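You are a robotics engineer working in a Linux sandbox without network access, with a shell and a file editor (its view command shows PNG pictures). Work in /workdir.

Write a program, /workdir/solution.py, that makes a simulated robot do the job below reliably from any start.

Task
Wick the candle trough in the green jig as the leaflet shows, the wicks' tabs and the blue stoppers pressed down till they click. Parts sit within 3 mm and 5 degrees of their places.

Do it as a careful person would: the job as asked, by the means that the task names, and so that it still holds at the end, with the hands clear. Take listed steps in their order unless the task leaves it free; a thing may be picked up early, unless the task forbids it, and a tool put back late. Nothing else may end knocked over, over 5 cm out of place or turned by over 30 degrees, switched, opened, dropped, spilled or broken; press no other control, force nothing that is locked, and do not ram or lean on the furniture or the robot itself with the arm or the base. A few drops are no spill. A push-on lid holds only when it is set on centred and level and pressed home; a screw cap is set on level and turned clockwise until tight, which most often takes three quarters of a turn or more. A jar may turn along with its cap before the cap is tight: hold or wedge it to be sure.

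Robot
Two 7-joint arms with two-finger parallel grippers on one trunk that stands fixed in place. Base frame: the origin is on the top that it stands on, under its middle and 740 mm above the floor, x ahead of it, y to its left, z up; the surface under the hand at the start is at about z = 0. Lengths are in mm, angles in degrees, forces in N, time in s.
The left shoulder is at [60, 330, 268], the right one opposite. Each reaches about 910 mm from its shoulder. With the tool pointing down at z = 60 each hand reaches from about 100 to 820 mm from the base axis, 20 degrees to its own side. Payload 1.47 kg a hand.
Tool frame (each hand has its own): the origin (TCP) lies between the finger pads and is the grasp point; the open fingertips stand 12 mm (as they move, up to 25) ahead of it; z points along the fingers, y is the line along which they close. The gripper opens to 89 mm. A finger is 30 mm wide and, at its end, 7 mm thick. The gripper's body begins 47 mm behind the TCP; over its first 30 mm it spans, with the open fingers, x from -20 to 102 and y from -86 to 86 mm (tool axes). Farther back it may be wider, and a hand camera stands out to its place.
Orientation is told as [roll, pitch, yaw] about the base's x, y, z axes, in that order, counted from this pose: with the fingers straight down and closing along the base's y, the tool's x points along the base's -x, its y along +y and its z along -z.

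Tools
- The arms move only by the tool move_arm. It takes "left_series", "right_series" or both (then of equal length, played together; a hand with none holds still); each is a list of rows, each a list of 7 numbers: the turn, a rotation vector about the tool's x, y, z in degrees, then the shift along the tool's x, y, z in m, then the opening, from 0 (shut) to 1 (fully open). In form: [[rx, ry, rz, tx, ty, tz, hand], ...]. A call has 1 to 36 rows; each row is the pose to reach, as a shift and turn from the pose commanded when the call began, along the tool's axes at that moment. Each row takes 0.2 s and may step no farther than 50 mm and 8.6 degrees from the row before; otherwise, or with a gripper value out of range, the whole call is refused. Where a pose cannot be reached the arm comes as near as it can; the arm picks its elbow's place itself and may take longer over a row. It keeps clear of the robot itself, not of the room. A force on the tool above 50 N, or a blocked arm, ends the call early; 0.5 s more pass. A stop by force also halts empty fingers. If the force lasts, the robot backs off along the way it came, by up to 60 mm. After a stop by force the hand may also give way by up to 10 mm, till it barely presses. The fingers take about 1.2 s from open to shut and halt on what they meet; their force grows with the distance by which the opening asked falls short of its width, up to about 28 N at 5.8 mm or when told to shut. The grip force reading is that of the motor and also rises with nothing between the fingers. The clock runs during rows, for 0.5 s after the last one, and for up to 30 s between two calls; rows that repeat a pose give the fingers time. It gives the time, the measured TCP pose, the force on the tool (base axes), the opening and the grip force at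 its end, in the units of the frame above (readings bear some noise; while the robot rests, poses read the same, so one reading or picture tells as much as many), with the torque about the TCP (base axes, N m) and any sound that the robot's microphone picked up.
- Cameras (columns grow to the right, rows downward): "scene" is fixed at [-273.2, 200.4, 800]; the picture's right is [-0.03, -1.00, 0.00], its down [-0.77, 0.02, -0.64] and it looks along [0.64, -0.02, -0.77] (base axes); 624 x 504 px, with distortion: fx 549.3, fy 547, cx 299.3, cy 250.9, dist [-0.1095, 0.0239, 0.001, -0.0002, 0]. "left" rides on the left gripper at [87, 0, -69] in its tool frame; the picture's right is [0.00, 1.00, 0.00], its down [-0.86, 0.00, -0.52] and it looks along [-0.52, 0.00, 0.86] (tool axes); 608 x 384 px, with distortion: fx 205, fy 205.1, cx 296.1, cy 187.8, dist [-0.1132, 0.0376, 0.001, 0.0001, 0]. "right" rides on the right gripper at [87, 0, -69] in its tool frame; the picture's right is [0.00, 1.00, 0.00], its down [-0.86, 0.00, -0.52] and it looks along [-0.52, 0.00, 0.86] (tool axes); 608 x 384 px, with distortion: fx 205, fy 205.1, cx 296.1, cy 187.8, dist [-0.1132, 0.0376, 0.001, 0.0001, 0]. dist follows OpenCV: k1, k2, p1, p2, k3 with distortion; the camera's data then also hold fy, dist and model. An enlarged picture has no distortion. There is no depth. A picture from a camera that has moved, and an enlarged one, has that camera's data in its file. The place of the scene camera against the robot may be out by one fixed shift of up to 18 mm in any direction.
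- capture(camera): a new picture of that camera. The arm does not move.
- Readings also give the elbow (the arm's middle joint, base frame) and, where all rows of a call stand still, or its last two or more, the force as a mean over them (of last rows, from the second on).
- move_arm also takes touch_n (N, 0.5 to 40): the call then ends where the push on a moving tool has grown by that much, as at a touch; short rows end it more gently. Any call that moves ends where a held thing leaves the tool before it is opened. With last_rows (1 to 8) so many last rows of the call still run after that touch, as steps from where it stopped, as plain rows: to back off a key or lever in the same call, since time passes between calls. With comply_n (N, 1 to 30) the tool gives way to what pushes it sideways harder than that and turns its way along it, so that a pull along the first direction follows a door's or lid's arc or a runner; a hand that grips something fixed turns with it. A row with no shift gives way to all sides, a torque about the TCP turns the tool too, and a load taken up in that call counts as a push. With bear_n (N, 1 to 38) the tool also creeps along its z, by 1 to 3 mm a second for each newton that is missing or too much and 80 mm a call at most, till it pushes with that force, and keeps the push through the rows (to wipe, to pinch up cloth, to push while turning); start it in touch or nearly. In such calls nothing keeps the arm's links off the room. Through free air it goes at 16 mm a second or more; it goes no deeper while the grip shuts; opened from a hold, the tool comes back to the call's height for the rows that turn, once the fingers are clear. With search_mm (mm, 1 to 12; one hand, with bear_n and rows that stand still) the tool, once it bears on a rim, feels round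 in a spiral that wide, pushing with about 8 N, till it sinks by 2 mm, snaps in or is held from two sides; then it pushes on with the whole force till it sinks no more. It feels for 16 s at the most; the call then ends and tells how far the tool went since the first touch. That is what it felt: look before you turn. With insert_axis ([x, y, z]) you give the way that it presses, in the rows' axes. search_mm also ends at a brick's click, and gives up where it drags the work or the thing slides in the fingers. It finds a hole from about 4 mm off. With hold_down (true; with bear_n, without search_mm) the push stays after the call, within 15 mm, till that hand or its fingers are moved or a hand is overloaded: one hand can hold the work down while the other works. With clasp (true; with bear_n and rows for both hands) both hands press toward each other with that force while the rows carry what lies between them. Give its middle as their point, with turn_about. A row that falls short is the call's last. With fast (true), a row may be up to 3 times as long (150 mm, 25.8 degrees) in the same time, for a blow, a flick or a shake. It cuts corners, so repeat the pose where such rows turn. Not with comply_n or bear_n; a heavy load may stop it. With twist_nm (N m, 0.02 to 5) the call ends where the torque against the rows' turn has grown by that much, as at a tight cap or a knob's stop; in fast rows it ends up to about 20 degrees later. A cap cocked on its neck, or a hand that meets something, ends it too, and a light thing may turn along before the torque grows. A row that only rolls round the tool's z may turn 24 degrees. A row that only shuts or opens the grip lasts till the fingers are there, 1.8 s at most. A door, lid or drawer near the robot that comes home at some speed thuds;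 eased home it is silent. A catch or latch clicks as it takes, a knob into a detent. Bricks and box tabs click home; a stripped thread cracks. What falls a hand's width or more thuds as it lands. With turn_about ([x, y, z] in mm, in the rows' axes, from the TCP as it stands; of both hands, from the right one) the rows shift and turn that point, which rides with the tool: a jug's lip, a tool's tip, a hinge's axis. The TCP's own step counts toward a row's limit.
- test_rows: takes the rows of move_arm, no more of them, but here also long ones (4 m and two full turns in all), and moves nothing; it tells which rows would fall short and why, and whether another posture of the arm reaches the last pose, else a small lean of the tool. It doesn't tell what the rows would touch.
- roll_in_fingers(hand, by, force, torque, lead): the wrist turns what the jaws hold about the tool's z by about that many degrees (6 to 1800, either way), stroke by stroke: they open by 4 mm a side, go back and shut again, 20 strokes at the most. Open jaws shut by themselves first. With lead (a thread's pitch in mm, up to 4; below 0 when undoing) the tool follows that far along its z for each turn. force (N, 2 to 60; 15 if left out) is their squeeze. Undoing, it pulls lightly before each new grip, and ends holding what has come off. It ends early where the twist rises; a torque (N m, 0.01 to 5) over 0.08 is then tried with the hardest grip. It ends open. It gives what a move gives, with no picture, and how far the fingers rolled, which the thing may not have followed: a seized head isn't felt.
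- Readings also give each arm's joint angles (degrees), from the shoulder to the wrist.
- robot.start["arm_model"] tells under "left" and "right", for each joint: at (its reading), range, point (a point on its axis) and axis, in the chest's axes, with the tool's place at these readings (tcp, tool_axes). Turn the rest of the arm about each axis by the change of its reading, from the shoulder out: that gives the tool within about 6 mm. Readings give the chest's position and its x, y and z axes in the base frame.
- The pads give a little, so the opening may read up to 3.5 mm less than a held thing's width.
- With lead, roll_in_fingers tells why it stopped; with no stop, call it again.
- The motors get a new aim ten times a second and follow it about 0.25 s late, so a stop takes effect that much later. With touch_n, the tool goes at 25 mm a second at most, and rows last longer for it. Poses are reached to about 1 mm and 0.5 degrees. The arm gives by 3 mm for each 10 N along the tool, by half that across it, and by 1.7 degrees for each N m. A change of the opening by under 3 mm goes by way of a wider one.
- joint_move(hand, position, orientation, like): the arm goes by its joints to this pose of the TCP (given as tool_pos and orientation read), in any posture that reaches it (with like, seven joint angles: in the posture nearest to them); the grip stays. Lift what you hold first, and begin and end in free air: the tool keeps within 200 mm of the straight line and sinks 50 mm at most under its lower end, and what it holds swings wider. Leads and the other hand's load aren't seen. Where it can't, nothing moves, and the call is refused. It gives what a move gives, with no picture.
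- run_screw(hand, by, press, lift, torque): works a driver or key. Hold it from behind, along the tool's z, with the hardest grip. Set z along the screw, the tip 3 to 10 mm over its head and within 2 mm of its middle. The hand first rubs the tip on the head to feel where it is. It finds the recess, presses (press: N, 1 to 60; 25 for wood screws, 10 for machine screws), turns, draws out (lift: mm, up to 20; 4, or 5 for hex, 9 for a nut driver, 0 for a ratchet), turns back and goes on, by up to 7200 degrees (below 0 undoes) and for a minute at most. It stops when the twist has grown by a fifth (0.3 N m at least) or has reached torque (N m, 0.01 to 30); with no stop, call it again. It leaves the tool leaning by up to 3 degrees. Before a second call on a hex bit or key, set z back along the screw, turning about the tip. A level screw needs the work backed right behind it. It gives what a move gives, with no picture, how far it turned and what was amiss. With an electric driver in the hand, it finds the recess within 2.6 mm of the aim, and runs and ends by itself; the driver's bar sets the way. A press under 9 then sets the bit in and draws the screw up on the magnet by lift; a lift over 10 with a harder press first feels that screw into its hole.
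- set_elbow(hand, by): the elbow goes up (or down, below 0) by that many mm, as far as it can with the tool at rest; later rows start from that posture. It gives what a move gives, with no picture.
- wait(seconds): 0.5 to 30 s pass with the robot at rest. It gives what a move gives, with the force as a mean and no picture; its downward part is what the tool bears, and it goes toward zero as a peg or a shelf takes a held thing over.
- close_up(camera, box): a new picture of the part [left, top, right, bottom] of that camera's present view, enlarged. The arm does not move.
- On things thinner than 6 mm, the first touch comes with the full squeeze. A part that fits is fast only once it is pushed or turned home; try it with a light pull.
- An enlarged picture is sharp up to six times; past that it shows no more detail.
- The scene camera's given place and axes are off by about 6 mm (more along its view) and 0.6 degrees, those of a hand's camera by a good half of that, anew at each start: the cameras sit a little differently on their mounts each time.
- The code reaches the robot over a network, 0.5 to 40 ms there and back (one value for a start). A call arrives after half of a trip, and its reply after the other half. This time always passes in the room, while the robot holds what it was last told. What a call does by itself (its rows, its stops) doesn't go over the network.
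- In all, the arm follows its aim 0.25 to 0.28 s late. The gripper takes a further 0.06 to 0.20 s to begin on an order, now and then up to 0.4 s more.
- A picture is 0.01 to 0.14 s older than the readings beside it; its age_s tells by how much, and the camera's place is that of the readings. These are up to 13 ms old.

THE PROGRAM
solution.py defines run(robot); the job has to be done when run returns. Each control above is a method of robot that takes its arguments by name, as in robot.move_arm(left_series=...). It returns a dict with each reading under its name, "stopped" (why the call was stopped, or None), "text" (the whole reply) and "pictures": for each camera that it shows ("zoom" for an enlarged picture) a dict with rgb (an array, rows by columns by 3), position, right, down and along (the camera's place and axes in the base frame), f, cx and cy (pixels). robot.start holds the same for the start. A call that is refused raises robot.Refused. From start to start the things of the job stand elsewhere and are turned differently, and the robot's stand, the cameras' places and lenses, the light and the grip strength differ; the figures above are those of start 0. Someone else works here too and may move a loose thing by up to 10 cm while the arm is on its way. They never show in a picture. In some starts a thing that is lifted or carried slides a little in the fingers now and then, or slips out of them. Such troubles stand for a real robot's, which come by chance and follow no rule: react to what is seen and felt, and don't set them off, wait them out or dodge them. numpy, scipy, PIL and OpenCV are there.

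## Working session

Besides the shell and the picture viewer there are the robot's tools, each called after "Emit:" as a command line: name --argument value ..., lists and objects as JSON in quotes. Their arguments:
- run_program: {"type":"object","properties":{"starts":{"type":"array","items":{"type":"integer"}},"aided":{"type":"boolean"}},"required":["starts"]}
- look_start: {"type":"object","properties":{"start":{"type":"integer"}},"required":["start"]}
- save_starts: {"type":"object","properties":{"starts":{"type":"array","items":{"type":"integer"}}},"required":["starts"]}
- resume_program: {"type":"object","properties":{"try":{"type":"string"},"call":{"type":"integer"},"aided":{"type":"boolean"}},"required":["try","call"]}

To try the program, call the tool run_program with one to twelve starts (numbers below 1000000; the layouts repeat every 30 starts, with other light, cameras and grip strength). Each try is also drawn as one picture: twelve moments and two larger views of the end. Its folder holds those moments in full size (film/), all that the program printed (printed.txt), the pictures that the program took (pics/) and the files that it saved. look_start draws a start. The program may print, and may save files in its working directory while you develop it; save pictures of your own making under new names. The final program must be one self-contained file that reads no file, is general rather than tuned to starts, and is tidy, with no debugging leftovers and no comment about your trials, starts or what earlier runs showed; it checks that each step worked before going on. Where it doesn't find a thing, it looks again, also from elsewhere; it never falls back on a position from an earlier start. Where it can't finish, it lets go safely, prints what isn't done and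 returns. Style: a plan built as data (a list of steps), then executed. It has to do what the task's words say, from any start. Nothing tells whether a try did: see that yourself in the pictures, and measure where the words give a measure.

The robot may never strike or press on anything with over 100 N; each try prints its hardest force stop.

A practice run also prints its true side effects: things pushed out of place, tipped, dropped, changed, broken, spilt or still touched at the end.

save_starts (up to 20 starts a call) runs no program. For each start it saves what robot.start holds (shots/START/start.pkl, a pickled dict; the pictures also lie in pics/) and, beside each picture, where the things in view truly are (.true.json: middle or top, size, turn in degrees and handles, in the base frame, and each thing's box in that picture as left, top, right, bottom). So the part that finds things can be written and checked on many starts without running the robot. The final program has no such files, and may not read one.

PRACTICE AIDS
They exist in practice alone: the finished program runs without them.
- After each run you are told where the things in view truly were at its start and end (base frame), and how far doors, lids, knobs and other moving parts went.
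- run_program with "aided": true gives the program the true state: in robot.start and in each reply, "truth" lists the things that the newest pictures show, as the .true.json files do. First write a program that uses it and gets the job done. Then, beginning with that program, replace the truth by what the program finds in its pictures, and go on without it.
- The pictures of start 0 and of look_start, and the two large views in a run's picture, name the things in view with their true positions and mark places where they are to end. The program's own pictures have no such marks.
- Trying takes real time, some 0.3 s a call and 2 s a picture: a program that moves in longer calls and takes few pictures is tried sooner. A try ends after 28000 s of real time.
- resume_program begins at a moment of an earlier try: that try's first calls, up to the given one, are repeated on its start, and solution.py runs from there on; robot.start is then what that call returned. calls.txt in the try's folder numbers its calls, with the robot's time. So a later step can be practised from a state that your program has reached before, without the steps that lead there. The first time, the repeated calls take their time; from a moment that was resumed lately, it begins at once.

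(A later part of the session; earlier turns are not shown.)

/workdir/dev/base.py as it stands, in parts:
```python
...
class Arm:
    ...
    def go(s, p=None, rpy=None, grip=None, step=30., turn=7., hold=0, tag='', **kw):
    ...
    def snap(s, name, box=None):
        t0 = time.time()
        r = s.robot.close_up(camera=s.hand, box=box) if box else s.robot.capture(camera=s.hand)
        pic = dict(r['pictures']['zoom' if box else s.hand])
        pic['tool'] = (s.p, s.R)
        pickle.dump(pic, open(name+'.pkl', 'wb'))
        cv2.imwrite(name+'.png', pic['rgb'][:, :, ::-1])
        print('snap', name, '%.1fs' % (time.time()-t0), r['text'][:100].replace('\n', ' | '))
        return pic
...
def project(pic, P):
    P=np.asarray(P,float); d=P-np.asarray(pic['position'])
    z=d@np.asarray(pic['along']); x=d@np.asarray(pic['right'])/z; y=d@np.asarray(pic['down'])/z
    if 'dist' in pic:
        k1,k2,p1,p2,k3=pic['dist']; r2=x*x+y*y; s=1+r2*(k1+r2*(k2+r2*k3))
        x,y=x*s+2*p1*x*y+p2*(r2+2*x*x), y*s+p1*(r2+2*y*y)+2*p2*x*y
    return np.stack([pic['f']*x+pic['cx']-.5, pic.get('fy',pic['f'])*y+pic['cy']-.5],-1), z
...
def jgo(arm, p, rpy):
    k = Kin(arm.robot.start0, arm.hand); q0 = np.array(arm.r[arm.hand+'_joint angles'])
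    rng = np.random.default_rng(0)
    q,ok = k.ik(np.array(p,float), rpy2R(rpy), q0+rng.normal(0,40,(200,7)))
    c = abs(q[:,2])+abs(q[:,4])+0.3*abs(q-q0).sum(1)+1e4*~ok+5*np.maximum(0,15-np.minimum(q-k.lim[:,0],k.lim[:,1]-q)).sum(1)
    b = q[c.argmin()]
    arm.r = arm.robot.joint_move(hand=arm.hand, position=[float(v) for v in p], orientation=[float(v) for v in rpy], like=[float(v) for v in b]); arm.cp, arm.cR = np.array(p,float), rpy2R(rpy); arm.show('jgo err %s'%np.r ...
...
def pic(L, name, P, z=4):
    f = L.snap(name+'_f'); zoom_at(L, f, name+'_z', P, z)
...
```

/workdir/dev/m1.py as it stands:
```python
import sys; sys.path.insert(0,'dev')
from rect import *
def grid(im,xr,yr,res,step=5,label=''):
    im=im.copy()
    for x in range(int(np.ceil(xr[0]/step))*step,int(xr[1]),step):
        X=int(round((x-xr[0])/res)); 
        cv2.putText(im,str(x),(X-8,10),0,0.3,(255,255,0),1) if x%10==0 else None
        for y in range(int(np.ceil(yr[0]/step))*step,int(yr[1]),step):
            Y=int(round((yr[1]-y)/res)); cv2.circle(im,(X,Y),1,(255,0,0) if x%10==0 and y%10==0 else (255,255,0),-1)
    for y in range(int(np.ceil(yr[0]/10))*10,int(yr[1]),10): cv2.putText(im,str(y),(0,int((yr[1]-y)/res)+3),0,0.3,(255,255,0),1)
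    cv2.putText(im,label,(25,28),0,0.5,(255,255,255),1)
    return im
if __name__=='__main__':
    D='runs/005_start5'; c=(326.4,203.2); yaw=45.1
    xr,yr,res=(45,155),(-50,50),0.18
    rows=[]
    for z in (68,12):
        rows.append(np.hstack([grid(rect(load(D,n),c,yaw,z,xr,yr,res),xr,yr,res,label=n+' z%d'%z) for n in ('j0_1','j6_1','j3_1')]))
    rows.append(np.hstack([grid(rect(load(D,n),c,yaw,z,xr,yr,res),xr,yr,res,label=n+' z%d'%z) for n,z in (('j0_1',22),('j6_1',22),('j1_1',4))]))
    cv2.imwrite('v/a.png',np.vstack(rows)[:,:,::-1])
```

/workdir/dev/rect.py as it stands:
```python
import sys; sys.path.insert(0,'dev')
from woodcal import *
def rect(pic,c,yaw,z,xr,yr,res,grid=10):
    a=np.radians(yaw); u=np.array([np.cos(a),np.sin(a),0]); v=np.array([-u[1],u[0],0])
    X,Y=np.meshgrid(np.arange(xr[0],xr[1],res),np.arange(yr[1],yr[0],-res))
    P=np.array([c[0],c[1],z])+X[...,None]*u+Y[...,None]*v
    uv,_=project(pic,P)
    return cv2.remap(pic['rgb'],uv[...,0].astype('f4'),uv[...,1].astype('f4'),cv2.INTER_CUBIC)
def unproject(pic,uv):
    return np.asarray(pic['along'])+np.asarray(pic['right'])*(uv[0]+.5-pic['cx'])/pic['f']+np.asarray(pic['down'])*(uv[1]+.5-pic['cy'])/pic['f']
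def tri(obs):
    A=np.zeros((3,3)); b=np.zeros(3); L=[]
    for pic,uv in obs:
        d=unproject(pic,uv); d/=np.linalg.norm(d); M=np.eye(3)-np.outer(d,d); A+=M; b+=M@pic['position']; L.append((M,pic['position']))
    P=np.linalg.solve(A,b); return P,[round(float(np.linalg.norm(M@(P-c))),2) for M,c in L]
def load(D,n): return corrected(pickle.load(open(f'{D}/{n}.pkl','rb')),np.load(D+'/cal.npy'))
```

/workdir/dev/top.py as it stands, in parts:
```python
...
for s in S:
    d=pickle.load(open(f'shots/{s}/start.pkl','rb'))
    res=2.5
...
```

View /workdir/v/a.png

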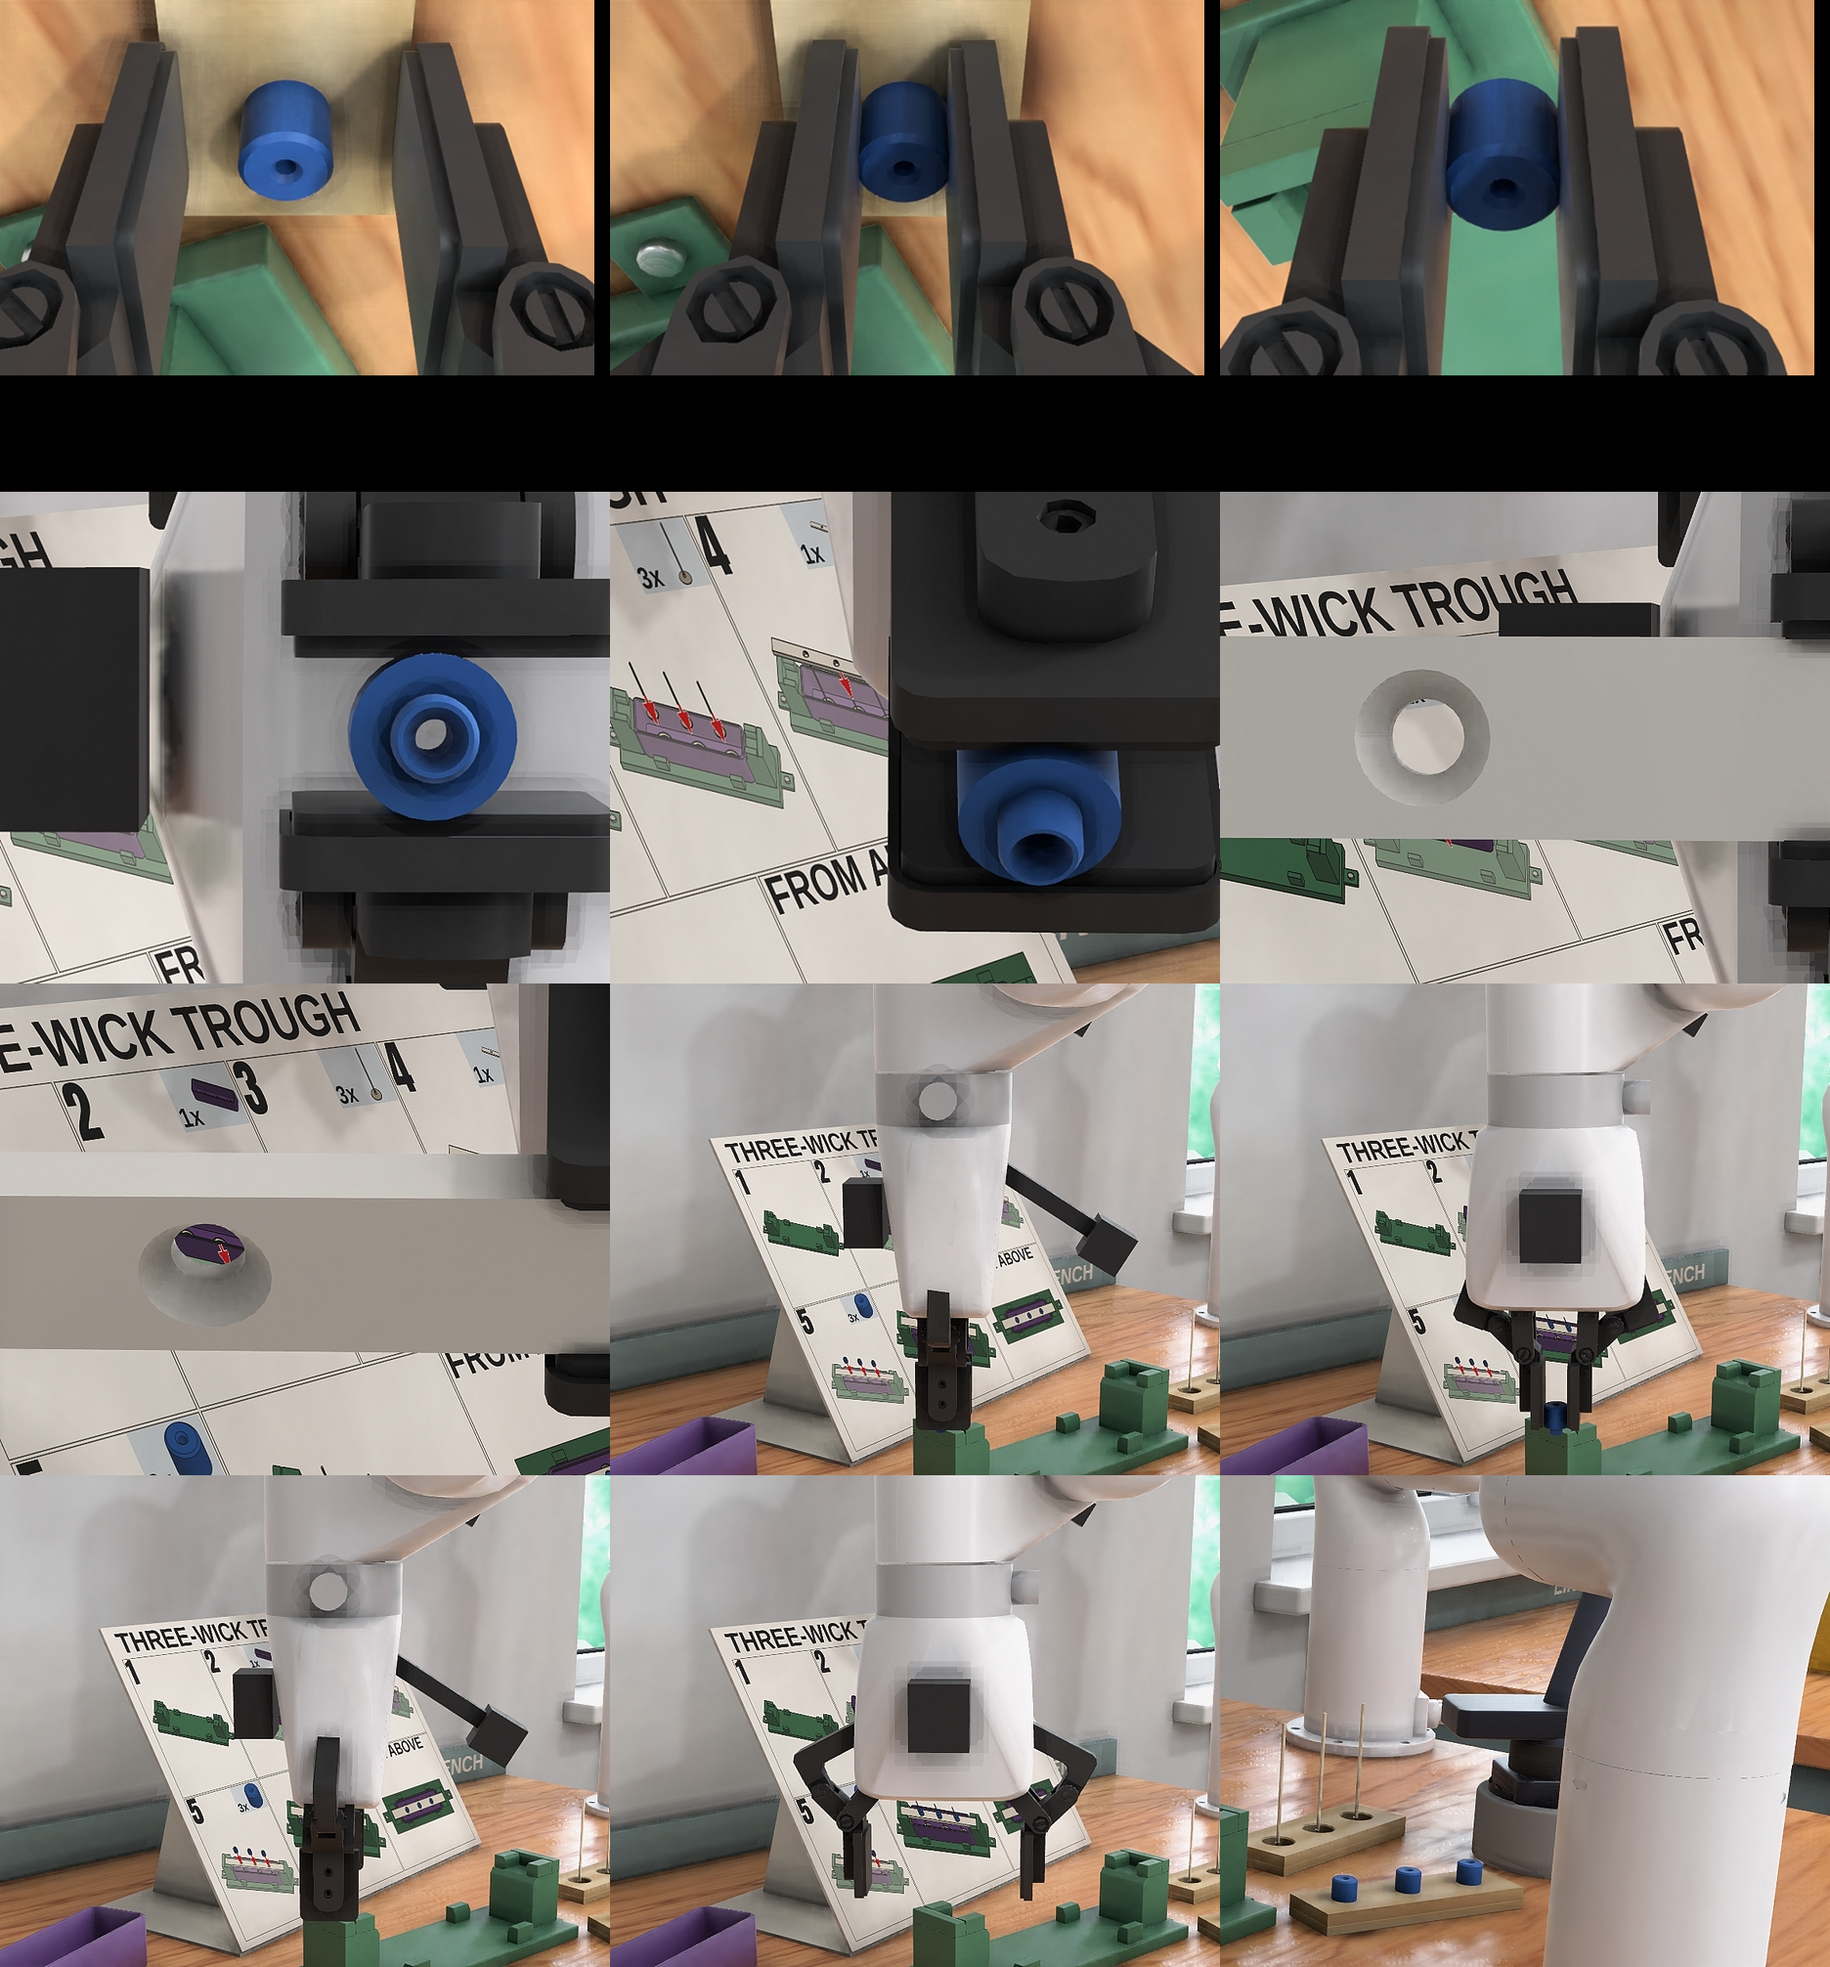

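```bash
cd /workdir; cat > dev/e6.py <<'EOF'
def run(robot):
    robot.start0 = robot.start
    L = Arm(robot, 'left')
    def err(tag):
        print('%-14s'%tag, np.round(L.cR.T@(L.p-L.cp),1), np.round(Rot.from_matrix(L.cR.T@L.R).as_rotvec(degrees=True),1), L.r['time_s'])
    L.show = lambda tag='': None
    B = np.array([472,490,100.]); rng=np.random.default_rng(0)
    for k in range(3):
        jgo(L, B+Z*150, [0,0,36+k*30]); err('joint')
        L.go(B+Z*33); err('down fast')
        L.r=robot.wait(seconds=1); err('wait')
        L.go(); err('zero')
        L.go(hold=4); err('hold')
        L.go(B+Z*150); err('up fast')
        L.go(hold=4); err('hold')
        L.go(B+Z*33,step=10,hold=2); err('down slow')
        for i in range(4): L.go(L.cp-Z*3,step=1,touch_n=5); err('creep')
        for i in range(5):
            e=L.cp-L.p; d=L.cR@np.array([0.4,0,0]); L.go(L.cp+d); err('x+.4')
EOF
cat dev/base.py dev/e6.py > solution.py
```

```text
(no output)
```

Emit:
run_program --starts '[3]' --aided true

```text
start 3: the program ran to its end; ended at 63 s after 51 calls; force stops 0; side effects: none; picture: runs/009_start3/film.png
truly, at the start (base frame, mm): candle trough middle [620.0, 303.0, 23.0], turned -112.0 degrees; centring bar middle [472.0, 490.0, 16.0], turned -144.0 degrees; trough wick middle [184.0, 15.0, 51.0], turned -136.0 degrees; wick stopper middle [163.0, 131.0, 18.0], turned -155.0 degrees; trough wick middle [152.0, -17.0, 51.0], turned -136.0 degrees; wick stopper middle [121.0, 113.0, 18.0], turned -155.0 degrees; trough wick middle [120.0, -48.0, 51.0], turned -136.0 degrees; wick stopper middle [80.0, 96.0, 18.0], turned -155.0 degrees; leaflet middle [459.0, -23.0, 133.0], turned -122.0 degrees; wick holder middle [152.0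, -17.0, 7.0], turned -136.0 degrees; stopper holder middle [121.0, 113.0, 7.0], turned -157.0 degrees; bar rest middle [464.0, 500.0, 6.0], turned -144.0 degrees
truly, at the end (base frame, mm): candle trough middle [620.0, 303.0, 23.0], turned -112.0 degrees; centring bar middle [472.0, 490.0, 16.0], turned -144.0 degrees; trough wick middle [184.0, 15.0, 51.0], turned -136.0 degrees; wick stopper middle [163.0, 131.0, 18.0], turned -155.0 degrees; trough wick middle [152.0, -17.0, 51.0], turned -136.0 degrees; wick stopper middle [121.0, 113.0, 18.0], turned -155.0 degrees; trough wick middle [120.0, -48.0, 51.0], turned -136.0 degrees; wick stopper middle [80.0, 96.0, 18.0], turned -155.0 degrees; bar rest middle [464.0, 500.0, 6.0], turned -144.0 degrees; leaflet middle [459.0, -23.0, 133.0], turned -122.0 degrees; wick holder middle [152.0, -17.0, 7.0], turned -136.0 degrees; stopper holder middle [121.0, 113.0, 7.0], turned -157.0 degrees
       [2.8 0.7 0.7] [ 0.1  0.  -0. ] 6.8
up fast        [ 3.2  1.4 -0.6] [ 0.1 -0.1  0. ] 8.2
hold           [ 3.2  1.4 -0.3] [ 0.1  0.  -0. ] 9.7
down slow      [-1.3  0.1  0.1] [ 0.1  0.  -0. ] 13.0
creep          [ 0.4 -0.5  0.1] [ 0.1  0.  -0. ] 14.1
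creep          [0.  0.5 0.7] [ 0.1  0.  -0. ] 15.2
creep          [-1.2  0.7 -0.5] [ 0.1  0.  -0. ] 16.4
creep          [-0.1  0.  -1. ] [ 0.1  0.  -0. ] 17.5
x+.4           [-0.5  0.  -1.2] [ 0.1  0.  -0. ] 18.2
x+.4           [ 0.5 -0.3 -1. ] [ 0.1  0.  -0. ] 18.9
x+.4           [ 0.1 -0.2 -1.1] [ 0.1  0.  -0. ] 19.7
x+.4           [-0.2 -0.2  0. ] [ 0.1  0.  -0. ] 20.4
x+.4           [0.3 0.2 0.1] [ 0.1  0.  -0. ] 21.1
joint          [ 0.3 -0.3 -0.4] [-0.1  0.  -0.1] 22.6
down fast      [ 0.9 -0.2  3.1] [-0.1 -0.   0.1] 23.9
wait           [1.1 0.2 3.1] [-0.1 -0.   0.1] 25.4
zero           [1.1 0.2 3.1] [-0.1 -0.   0.1] 26.1
hold           [1.1 0.2 3.1] [-0.1  0.  -0. ] 27.6
up fast        [ 2.1 -1.6  1.2] [-0.1  0.  -0. ] 29.0
hold           [ 1.7 -2.   1.1] [-0.1  0.  -0. ] 30.5
down slow      [-0.2 -0.1  0.3] [-0.1  0.  -0. ] 33.8
creep          [-0.1  0.6  0.5] [-0.1  0.  -0. ] 35.0
creep          [-0.6  0.2  0.4] [-0.1  0.  -0. ] 36.1
creep          [-0.1 -0.5 -0.2] [-0.1  0.  -0. ] 37.2
creep          [-0.7 -0.   1.3] [-0.1 -0.   0.1] 38.3
x+.4           [-0.2 -0.4  0.5] [-0.1 -0.   0.1] 39.0
x+.4           [-0.7 -0.4  0.6] [-0.1  0.  -0. ] 39.8
x+.4           [-0.7  0.4  1.7] [-0.1  0.  -0. ] 40.5
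x+.4           [ 0.  -0.3  0.7] [-0.1 -0.1  0.1] 41.2
x+.4           [-0.5 -0.2  0.8] [-0.1  0.  -0. ] 42.0
joint          [ 0.1  0.4 -0.3] [-0.   0.1  0.1] 43.4
down fast      [-0.2  0.2 -0.5] [-0.1  0.2  0.2] 44.7
wait           [-0.3  1.  -0.7] [-0.1  0.2  0.2] 46.2
zero           [-0.3  1.  -0.7] [-0.1  0.2  0.2] 47.0
hold           [-0.3  1.  -0.7] [-0.1  0.2  0.2] 48.5
up fast        [ 0.1  0.9 -1.3] [-0.   0.1  0.2] 49.8
hold           [-0.1  0.8 -0.8] [-0.1  0.2  0.2] 51.3
down slow      [-0.7  0.5 -0.7] [-0.1  0.2  0.2] 54.7
creep          [ 0.6 -1.   0.4] [-0.1  0.2  0.2] 55.8
creep          [ 0.4 -0.3 -0.5] [-0.1  0.2  0.2] 56.9
creep          [ 0.3  0.3 -0.1] [-0.1  0.2  0.2] 58.0
creep          [0.4 1.3 0.8] [-0.1  0.2  0.2] 59.2
x+.4           [0.7 1.1 0.8] [-0.1  0.2  0.2] 59.9
x+.4           [0.2 1.2 0.9] [-0.1  0.2  0.2] 60.6
x+.4           [ 1.2  0.1 -0.2] [-0.1  0.2  0.2] 61.3
x+.4           [ 0.8  0.2 -0.1] [-0.1  0.2  0.2] 62.1
x+.4           [ 0.4  0.2 -0.1] [-0.1  0.2  0.2] 62.8
```

```bash
cd /workdir; d=$(ls -d runs/* | tail -1); cat $d/printed.txt
```

```text
joint          [ 0.1 -0.   0.6] [0. 0. 0.] 1.7
down fast      [2.6 1.2 0.4] [ 0.1 -0.  -0.1] 3.1
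wait           [2.8 0.8 0.7] [ 0.1  0.  -0. ] 4.6
zero           [2.8 0.7 0.7] [ 0.1  0.  -0. ] 5.3
hold           [2.8 0.7 0.7] [ 0.1  0.  -0. ] 6.8
up fast        [ 3.2  1.4 -0.6] [ 0.1 -0.1  0. ] 8.2
hold           [ 3.2  1.4 -0.3] [ 0.1  0.  -0. ] 9.7
down slow      [-1.3  0.1  0.1] [ 0.1  0.  -0. ] 13.0
creep          [ 0.4 -0.5  0.1] [ 0.1  0.  -0. ] 14.1
creep          [0.  0.5 0.7] [ 0.1  0.  -0. ] 15.2
creep          [-1.2  0.7 -0.5] [ 0.1  0.  -0. ] 16.4
creep          [-0.1  0.  -1. ] [ 0.1  0.  -0. ] 17.5
x+.4           [-0.5  0.  -1.2] [ 0.1  0.  -0. ] 18.2
x+.4           [ 0.5 -0.3 -1. ] [ 0.1  0.  -0. ] 18.9
x+.4           [ 0.1 -0.2 -1.1] [ 0.1  0.  -0. ] 19.7
x+.4           [-0.2 -0.2  0. ] [ 0.1  0.  -0. ] 20.4
x+.4           [0.3 0.2 0.1] [ 0.1  0.  -0. ] 21.1
joint          [ 0.3 -0.3 -0.4] [-0.1  0.  -0.1] 22.6
down fast      [ 0.9 -0.2  3.1] [-0.1 -0.   0.1] 23.9
wait           [1.1 0.2 3.1] [-0.1 -0.   0.1] 25.4
zero           [1.1 0.2 3.1] [-0.1 -0.   0.1] 26.1
hold           [1.1 0.2 3.1] [-0.1  0.  -0. ] 27.6
up fast        [ 2.1 -1.6  1.2] [-0.1  0.  -0. ] 29.0
hold           [ 1.7 -2.   1.1] [-0.1  0.  -0. ] 30.5
down slow      [-0.2 -0.1  0.3] [-0.1  0.  -0. ] 33.8
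creep          [-0.1  0.6  0.5] [-0.1  0.  -0. ] 35.0
creep          [-0.6  0.2  0.4] [-0.1  0.  -0. ] 36.1
creep          [-0.1 -0.5 -0.2] [-0.1  0.  -0. ] 37.2
creep          [-0.7 -0.   1.3] [-0.1 -0.   0.1] 38.3
x+.4           [-0.2 -0.4  0.5] [-0.1 -0.   0.1] 39.0
x+.4           [-0.7 -0.4  0.6] [-0.1  0.  -0. ] 39.8
x+.4           [-0.7  0.4  1.7] [-0.1  0.  -0. ] 40.5
x+.4           [ 0.  -0.3  0.7] [-0.1 -0.1  0.1] 41.2
x+.4           [-0.5 -0.2  0.8] [-0.1  0.  -0. ] 42.0
joint          [ 0.1  0.4 -0.3] [-0.   0.1  0.1] 43.4
down fast      [-0.2  0.2 -0.5] [-0.1  0.2  0.2] 44.7
wait           [-0.3  1.  -0.7] [-0.1  0.2  0.2] 46.2
zero           [-0.3  1.  -0.7] [-0.1  0.2  0.2] 47.0
hold           [-0.3  1.  -0.7] [-0.1  0.2  0.2] 48.5
up fast        [ 0.1  0.9 -1.3] [-0.   0.1  0.2] 49.8
hold           [-0.1  0.8 -0.8] [-0.1  0.2  0.2] 51.3
down slow      [-0.7  0.5 -0.7] [-0.1  0.2  0.2] 54.7
creep          [ 0.6 -1.   0.4] [-0.1  0.2  0.2] 55.8
creep          [ 0.4 -0.3 -0.5] [-0.1  0.2  0.2] 56.9
creep          [ 0.3  0.3 -0.1] [-0.1  0.2  0.2] 58.0
creep          [0.4 1.3 0.8] [-0.1  0.2  0.2] 59.2
x+.4           [0.7 1.1 0.8] [-0.1  0.2  0.2] 59.9
x+.4           [0.2 1.2 0.9] [-0.1  0.2  0.2] 60.6
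x+.4           [ 1.2  0.1 -0.2] [-0.1  0.2  0.2] 61.3
x+.4           [ 0.8  0.2 -0.1] [-0.1  0.2  0.2] 62.1
x+.4           [ 0.4  0.2 -0.1] [-0.1  0.2  0.2] 62.8
```

```bash
cd /workdir; cat > dev/m3.py <<'EOF'
import sys; sys.path.insert(0,'dev')
from m1 import *
def plane(pic,o,u,v,xr,yr,res,step=10,label=''):
    X,Y=np.meshgrid(np.arange(xr[0],xr[1],res),np.arange(yr[1],yr[0],-res))
    P=np.array(o,float)+X[...,None]*np.array(u)+Y[...,None]*np.array(v)
    uv,_=project(pic,P); im=cv2.remap(pic['rgb'],uv[...,0].astype('f4'),uv[...,1].astype('f4'),cv2.INTER_CUBIC)
    for x in range(int(np.ceil(xr[0]/step))*step,int(xr[1]),step):
        X=int(round((x-xr[0])/res))
        if x%(5*step)==0: cv2.putText(im,str(x),(X-8,10),0,0.4,(255,255,0),1)
        for y in range(int(np.ceil(yr[0]/step))*step,int(yr[1]),step):
            Y=int(round((yr[1]-y)/res)); big=x%(5*step)==0 and y%(5*step)==0
            cv2.circle(im,(X,Y),2 if big else 1,(255,0,0) if big else (0,255,255),-1)
            if big and x==int(np.ceil(xr[0]/step/5))*step*5: cv2.putText(im,str(y),(0,Y+3),0,0.4,(255,255,0),1)
    cv2.putText(im,label,(25,28),0,0.5,(255,255,255),1)
    return im
if __name__=='__main__':
    D='runs/008_start3/'
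    ims=[plane(pickle.load(open(D+n+'.pkl','rb')),[400,450,150],[-1,0,0],[0,0,1],(-110,130),(-40,230),0.5,label=n) for n in ('g0','g1','h1')]
    top=np.hstack(ims)
    ims=[plane(pickle.load(open(f'shots/{s}/start.pkl','rb'))['pictures']['scene'],[0,0,0],[1,0,0],[0,0,1],(-250,150),(-20,600),0.835,label=str(s)) for s in (1,3,11)]
    bot=np.hstack(ims); w=min(top.shape[1],bot.shape[1])
    cv2.imwrite('v/a.png',np.vstack([top[:,:w],bot[:,:w]])[:,:,::-1])
EOF
python3 dev/m3.py; python3 - <<'EOF'
import pickle,numpy as np
for s in (0,1,7): 
    d=pickle.load(open(f'/workdir/shots/{s}/start.pkl','rb')); print(d['arm_model']['left']['range'], d['arm_model']['right']['range'],d['arm_model']['right']['point'][0], d['left_joint angles'], d['right_joint angles'])
EOF
```

```text
[[-175.0, 175.0], [-116.0, 118.0], [-175.0, 175.0], [-3.0, 181.0], [-175.0, 175.0], [-95.0, 178.0], [-175.0, 175.0]] [[-175.0, 175.0], [-116.0, 118.0], [-175.0, 175.0], [-3.0, 181.0], [-175.0, 175.0], [-95.0, 178.0], [-175.0, 175.0]] [60.0, -330.0, 0.0] [60.5, -36.7, -48.4, 131.4, -27.3, 76.6, -154.8] [36.2, -9.3, 3.7, 118.0, 0.6, 71.3, -140.3]
[[-175.0, 175.0], [-116.0, 118.0], [-175.0, 175.0], [-3.0, 181.0], [-175.0, 175.0], [-95.0, 178.0], [-175.0, 175.0]] [[-175.0, 175.0], [-116.0, 118.0], [-175.0, 175.0], [-3.0, 181.0], [-175.0, 175.0], [-95.0, 178.0], [-175.0, 175.0]] [60.0, -330.0, 0.0] [28.2, 8.2, 11.9, 88.3, -1.7, 83.7, -139.8] [-68.7, -22.5, 44.1, 113.9, 15.5, 82.9, 151.2]
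[[-175.0, 175.0], [-116.0, 118.0], [-175.0, 175.0], [-3.0, 181.0], [-175.0, 175.0], [-95.0, 178.0], [-175.0, 175.0]] [[-175.0, 175.0], [-116.0, 118.0], [-175.0, 175.0], [-3.0, 181.0], [-175.0, 175.0], [-95.0, 178.0], [-175.0, 175.0]] [60.0, -330.0, 0.0] [36.3, -12.0, 2.2, 114.3, 0.5, 77.6, -141.6] [66.2, -41.1, -35.5, 119.5, -22.5, 95.5, -144.3]
```

View /workdir/v/a.png

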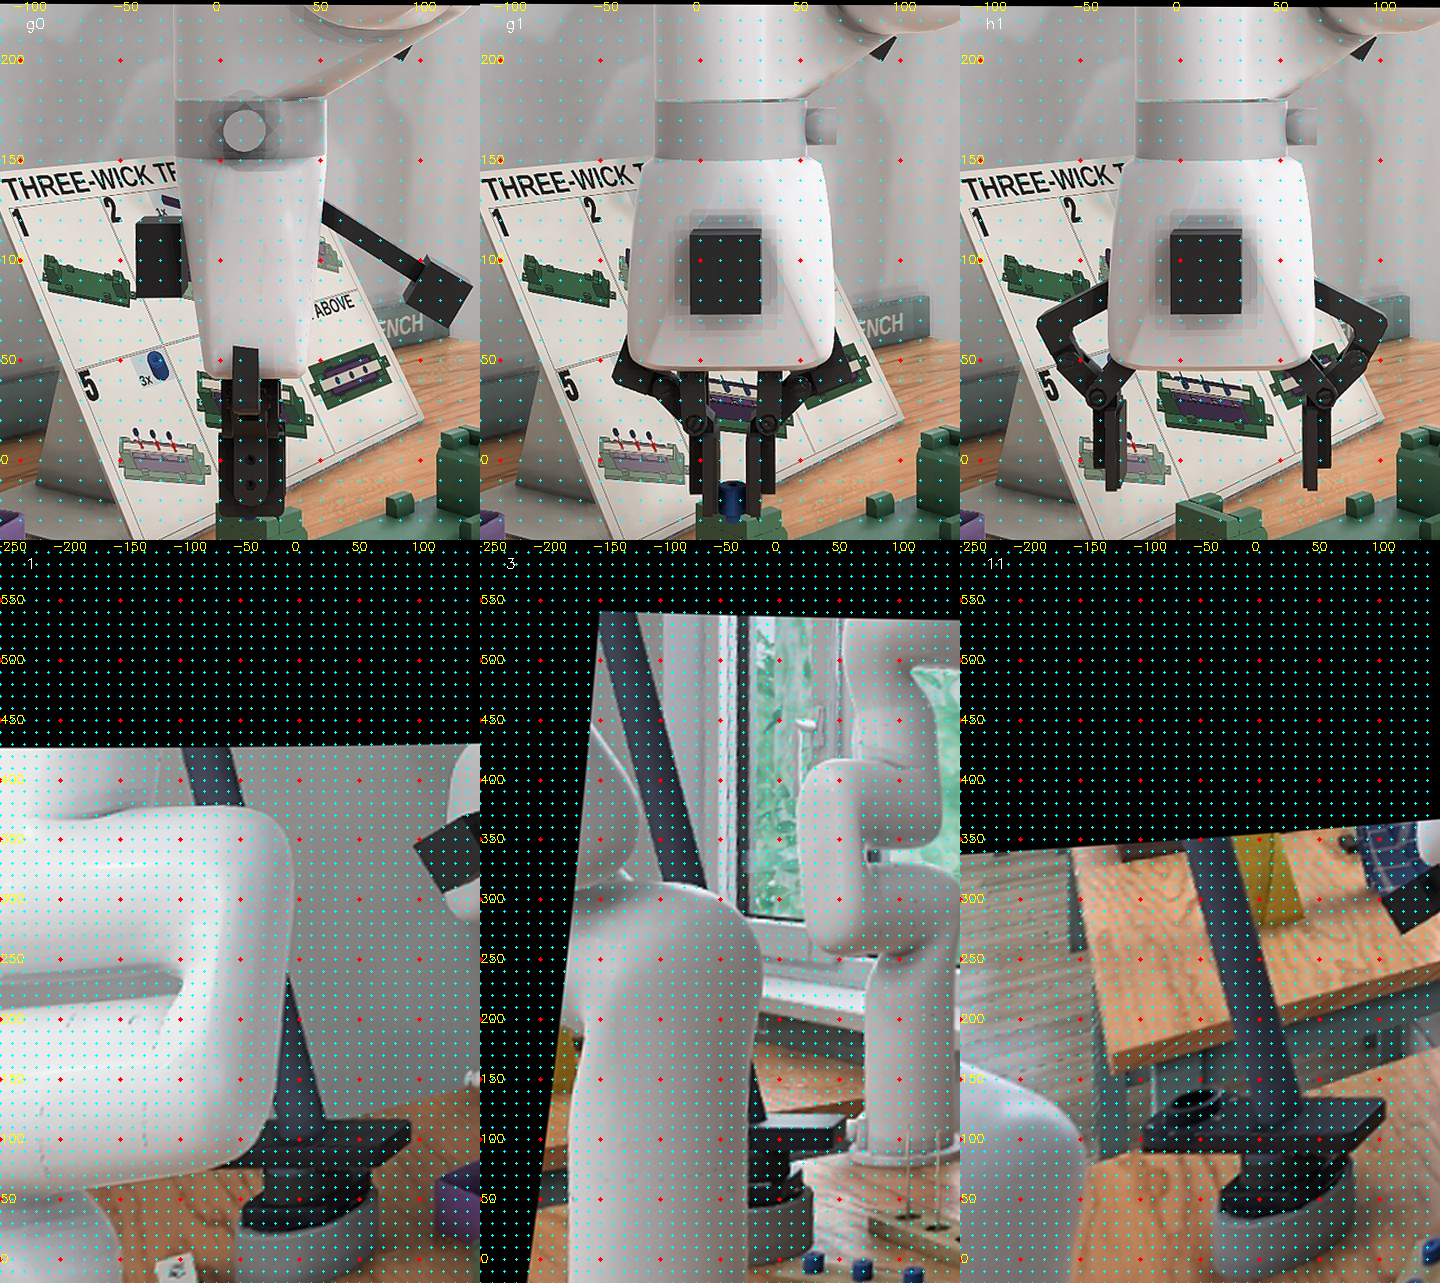

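```bash
cd /workdir && ls . dev runs shots && cat dev/base.py
```

```text
.:
dev
mont.py
pics
runs
shots
solution.py
start0
v

dev:
base.py
cam.py
conv.py
e1.py
e2.py
e3.py
e4.py
e5.py
e6.py
m1.py
m2.py
m3.py
perview.py
rect.py
top.py
woodcal.py

runs:
002_start0
003_start0
004_start0
005_start5
006_start5
007_start5
008_start3
009_start3

shots:
0
1
11
12
13
14
15
16
17
18
19
2
3
4
5
6
7
8
9
import time, pickle
import numpy as np, cv2
from scipy.spatial.transform import Rotation as Rot
R0 = np.diag([-1., 1., -1.])
def rpy2R(o): return Rot.from_euler('xyz', o, degrees=True).as_matrix() @ R0
def R2rpy(R): return Rot.from_matrix(R @ R0).as_euler('xyz', degrees=True)
class Arm:
    def __init__(s, robot, hand):
        s.robot, s.hand, s.r, s.open = robot, hand, robot.start, 1.0
        s.open = min(1.0, s.r[hand+'_gripper_width']/88.7)
        s.cp, s.cR = s.p, s.R
    @property
    def p(s): return np.array(s.r[s.hand+'_tool_pos'], float)
    @property
    def R(s): return rpy2R(s.r[s.hand+'_orientation'])
    def show(s, tag=''):
        r, h = s.r, s.hand
        print(tag, 't', r['time_s'], r[h+'_tool_pos'], r[h+'_orientation'], 'F', r[h+'_force'], 'w', r[h+'_gripper_width'], r[h+'_grip_force'], 'q', r[h+'_joint angles'], 'STOP' if r['stopped'] else '',
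              [l for l in r['text'].split('\n') if not l.startswith(('left_','right_','chest','time_s','left joints','right joints'))])
    def go(s, p=None, rpy=None, grip=None, step=30., turn=7., hold=0, tag='', **kw):
        p = s.cp if p is None else np.array(p, float)
        R = s.cR if rpy is None else rpy2R(rpy)
        if grip is not None: s.open = float(np.clip(grip/89., 0, 1))
        t = s.cR.T @ (p - s.cp); rv = Rot.from_matrix(s.cR.T @ R).as_rotvec(degrees=True)
        n = int(max(1, np.ceil(np.linalg.norm(t)/step), np.ceil(np.linalg.norm(rv)/turn)))
        rows = [[*map(float, rv*k/n), *map(float, t*k/n/1000), s.open] for k in range(1, n+1)]
        rows += [rows[-1]]*hold
        t0 = time.time()
        s.r = s.robot.move_arm(**{s.hand+'_series': rows}, **kw)
        if s.r['stopped']:
            d = p-s.cp; k = (s.p-s.cp)@d/(d@d+1e-9); s.cp = s.cp+k*d
        else: s.cp, s.cR = p, R
        s.show(tag+' err %s' % np.round(s.p-s.cp,1))
        return s.r
    def grip(s, w, tag='grip'):
        s.open = float(np.clip(w/89., 0, 1))
        s.r = s.robot.move_arm(**{s.hand+'_series': [[0,0,0,0,0,0,s.open]]}); s.show(tag)
    def snap(s, name, box=None):
        t0 = time.time()
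        r = s.robot.close_up(camera=s.hand, box=box) if box else s.robot.capture(camera=s.hand)
        pic = dict(r['pictures']['zoom' if box else s.hand])
        pic['tool'] = (s.p, s.R)
        pickle.dump(pic, open(name+'.pkl', 'wb'))
        cv2.imwrite(name+'.png', pic['rgb'][:, :, ::-1])
        print('snap', name, '%.1fs' % (time.time()-t0), r['text'][:100].replace('\n', ' | '))
        return pic
def truth(r, name): return [t for t in r['truth'] if t['name'] == name]
CAMP = np.array([87., 0, -69])
def project(pic, P):
    P=np.asarray(P,float); d=P-np.asarray(pic['position'])
    z=d@np.asarray(pic['along']); x=d@np.asarray(pic['right'])/z; y=d@np.asarray(pic['down'])/z
    if 'dist' in pic:
        k1,k2,p1,p2,k3=pic['dist']; r2=x*x+y*y; s=1+r2*(k1+r2*(k2+r2*k3))
        x,y=x*s+2*p1*x*y+p2*(r2+2*x*x), y*s+p1*(r2+2*y*y)+2*p2*x*y
    return np.stack([pic['f']*x+pic['cx']-.5, pic.get('fy',pic['f'])*y+pic['cy']-.5],-1), z
def zoom_at(arm, full, name, P, zoom):
    uv,_ = project(full, P); H,W = full['rgb'].shape[:2]
    w,h = W/zoom, H/zoom
    l = float(np.clip(uv[0]-w/2,0,W-w)); t = float(np.clip(uv[1]-h/2,0,H-h))
    return arm.snap(name, [int(l),int(t),int(l+w),int(t+h)])
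def view(arm, P, dist, yaw, off=15., pitch=0.):
    """camera sees P at dist, off degrees from the vertical"""
    R = rpy2R([0,pitch,yaw]); a=np.radians(yaw); o=np.radians(off)
    c = np.array(P,float) - dist*np.array([np.cos(a)*np.sin(o), np.sin(a)*np.sin(o), -np.cos(o)])
    return arm.go(c-R@CAMP, [0,pitch,yaw], hold=2)
class Kin:
    def __init__(s, start, hand):
        m = start['arm_model'][hand]; c = np.array([0,0,268.])
        s.at = np.array(m['at']); s.lim = np.array(m['range']); s.pt = np.array(m['point'])+c
        s.ax = np.array(m['axis']); s.ax /= np.linalg.norm(s.ax,axis=1)[:,None]
        s.tcp = np.array(m['tcp'])+c; s.R = np.array(m['tool_axes']).T
    def fk(s, q):
        q = np.atleast_2d(q); n = len(q); R = np.tile(np.eye(3),(n,1,1)); t = np.zeros((n,3)); P=[];A=[]
        for j in range(7):
            P.append(R@s.pt[j]+t); A.append(R@s.ax[j])
            Rj = Rot.from_rotvec(np.radians(q[:,j]-s.at[j])[:,None]*s.ax[j]).as_matrix()
            R = R@Rj; t = P[-1]-R@s.pt[j]
        return R@s.tcp+t, R@s.R, np.stack(P,1), np.stack(A,1)
    def ik(s, p, R, q):
        q = np.array(np.atleast_2d(q),float)
        for it in range(40):
            tp,tR,P,A = s.fk(q)
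            e = np.hstack([(p-tp)/300, Rot.from_matrix(R@tR.transpose(0,2,1)).as_rotvec()])
            J = np.concatenate([np.cross(A,tp[:,None]-P)/300, A],2).transpose(0,2,1)
            dq = (J.transpose(0,2,1)@np.linalg.solve(J@J.transpose(0,2,1)+np.eye(6)*1e-3,e[...,None]))[...,0]
            dq *= np.minimum(1,0.5/(abs(dq).max(1,keepdims=True)+1e-9))
            q = np.clip(q+np.degrees(dq), s.lim[:,0], s.lim[:,1])
        return q, np.linalg.norm(e,axis=1)<2e-3
def jgo(arm, p, rpy):
    k = Kin(arm.robot.start0, arm.hand); q0 = np.array(arm.r[arm.hand+'_joint angles'])
    rng = np.random.default_rng(0)
    q,ok = k.ik(np.array(p,float), rpy2R(rpy), q0+rng.normal(0,40,(200,7)))
    c = abs(q[:,2])+abs(q[:,4])+0.3*abs(q-q0).sum(1)+1e4*~ok+5*np.maximum(0,15-np.minimum(q-k.lim[:,0],k.lim[:,1]-q)).sum(1)
    b = q[c.argmin()]
    arm.r = arm.robot.joint_move(hand=arm.hand, position=[float(v) for v in p], orientation=[float(v) for v in rpy], like=[float(v) for v in b]); arm.cp, arm.cR = np.array(p,float), rpy2R(rpy); arm.show('jgo err %s'%np.round(arm.p-arm.cp,1))
def fine(arm, p, rpy, n=4, tol=0.45):
    for i in range(n):
        if np.linalg.norm(arm.p-p)<tol: break
        arm.go(p, rpy, hold=1, tag=' fine')

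Z = np.array([0,0,1.])
def pic(L, name, P, z=4):
    f = L.snap(name+'_f'); zoom_at(L, f, name+'_z', P, z)
def scene(robot, name, P, z=6):
    uv,_ = project(robot.start0['pictures']['scene'], P); w,h = 624/z,504/z
    l = int(np.clip(uv[0]-w/2,0,624-w)); t = int(np.clip(uv[1]-h/2,0,504-h))
    r = robot.close_up(camera='scene', box=[l,t,int(l+w),int(t+h)])
    cv2.imwrite(name+'.png', r['pictures']['zoom']['rgb'][:,:,::-1]); pickle.dump(r['pictures']['zoom'],open(name+'.pkl','wb'))
    return r
```

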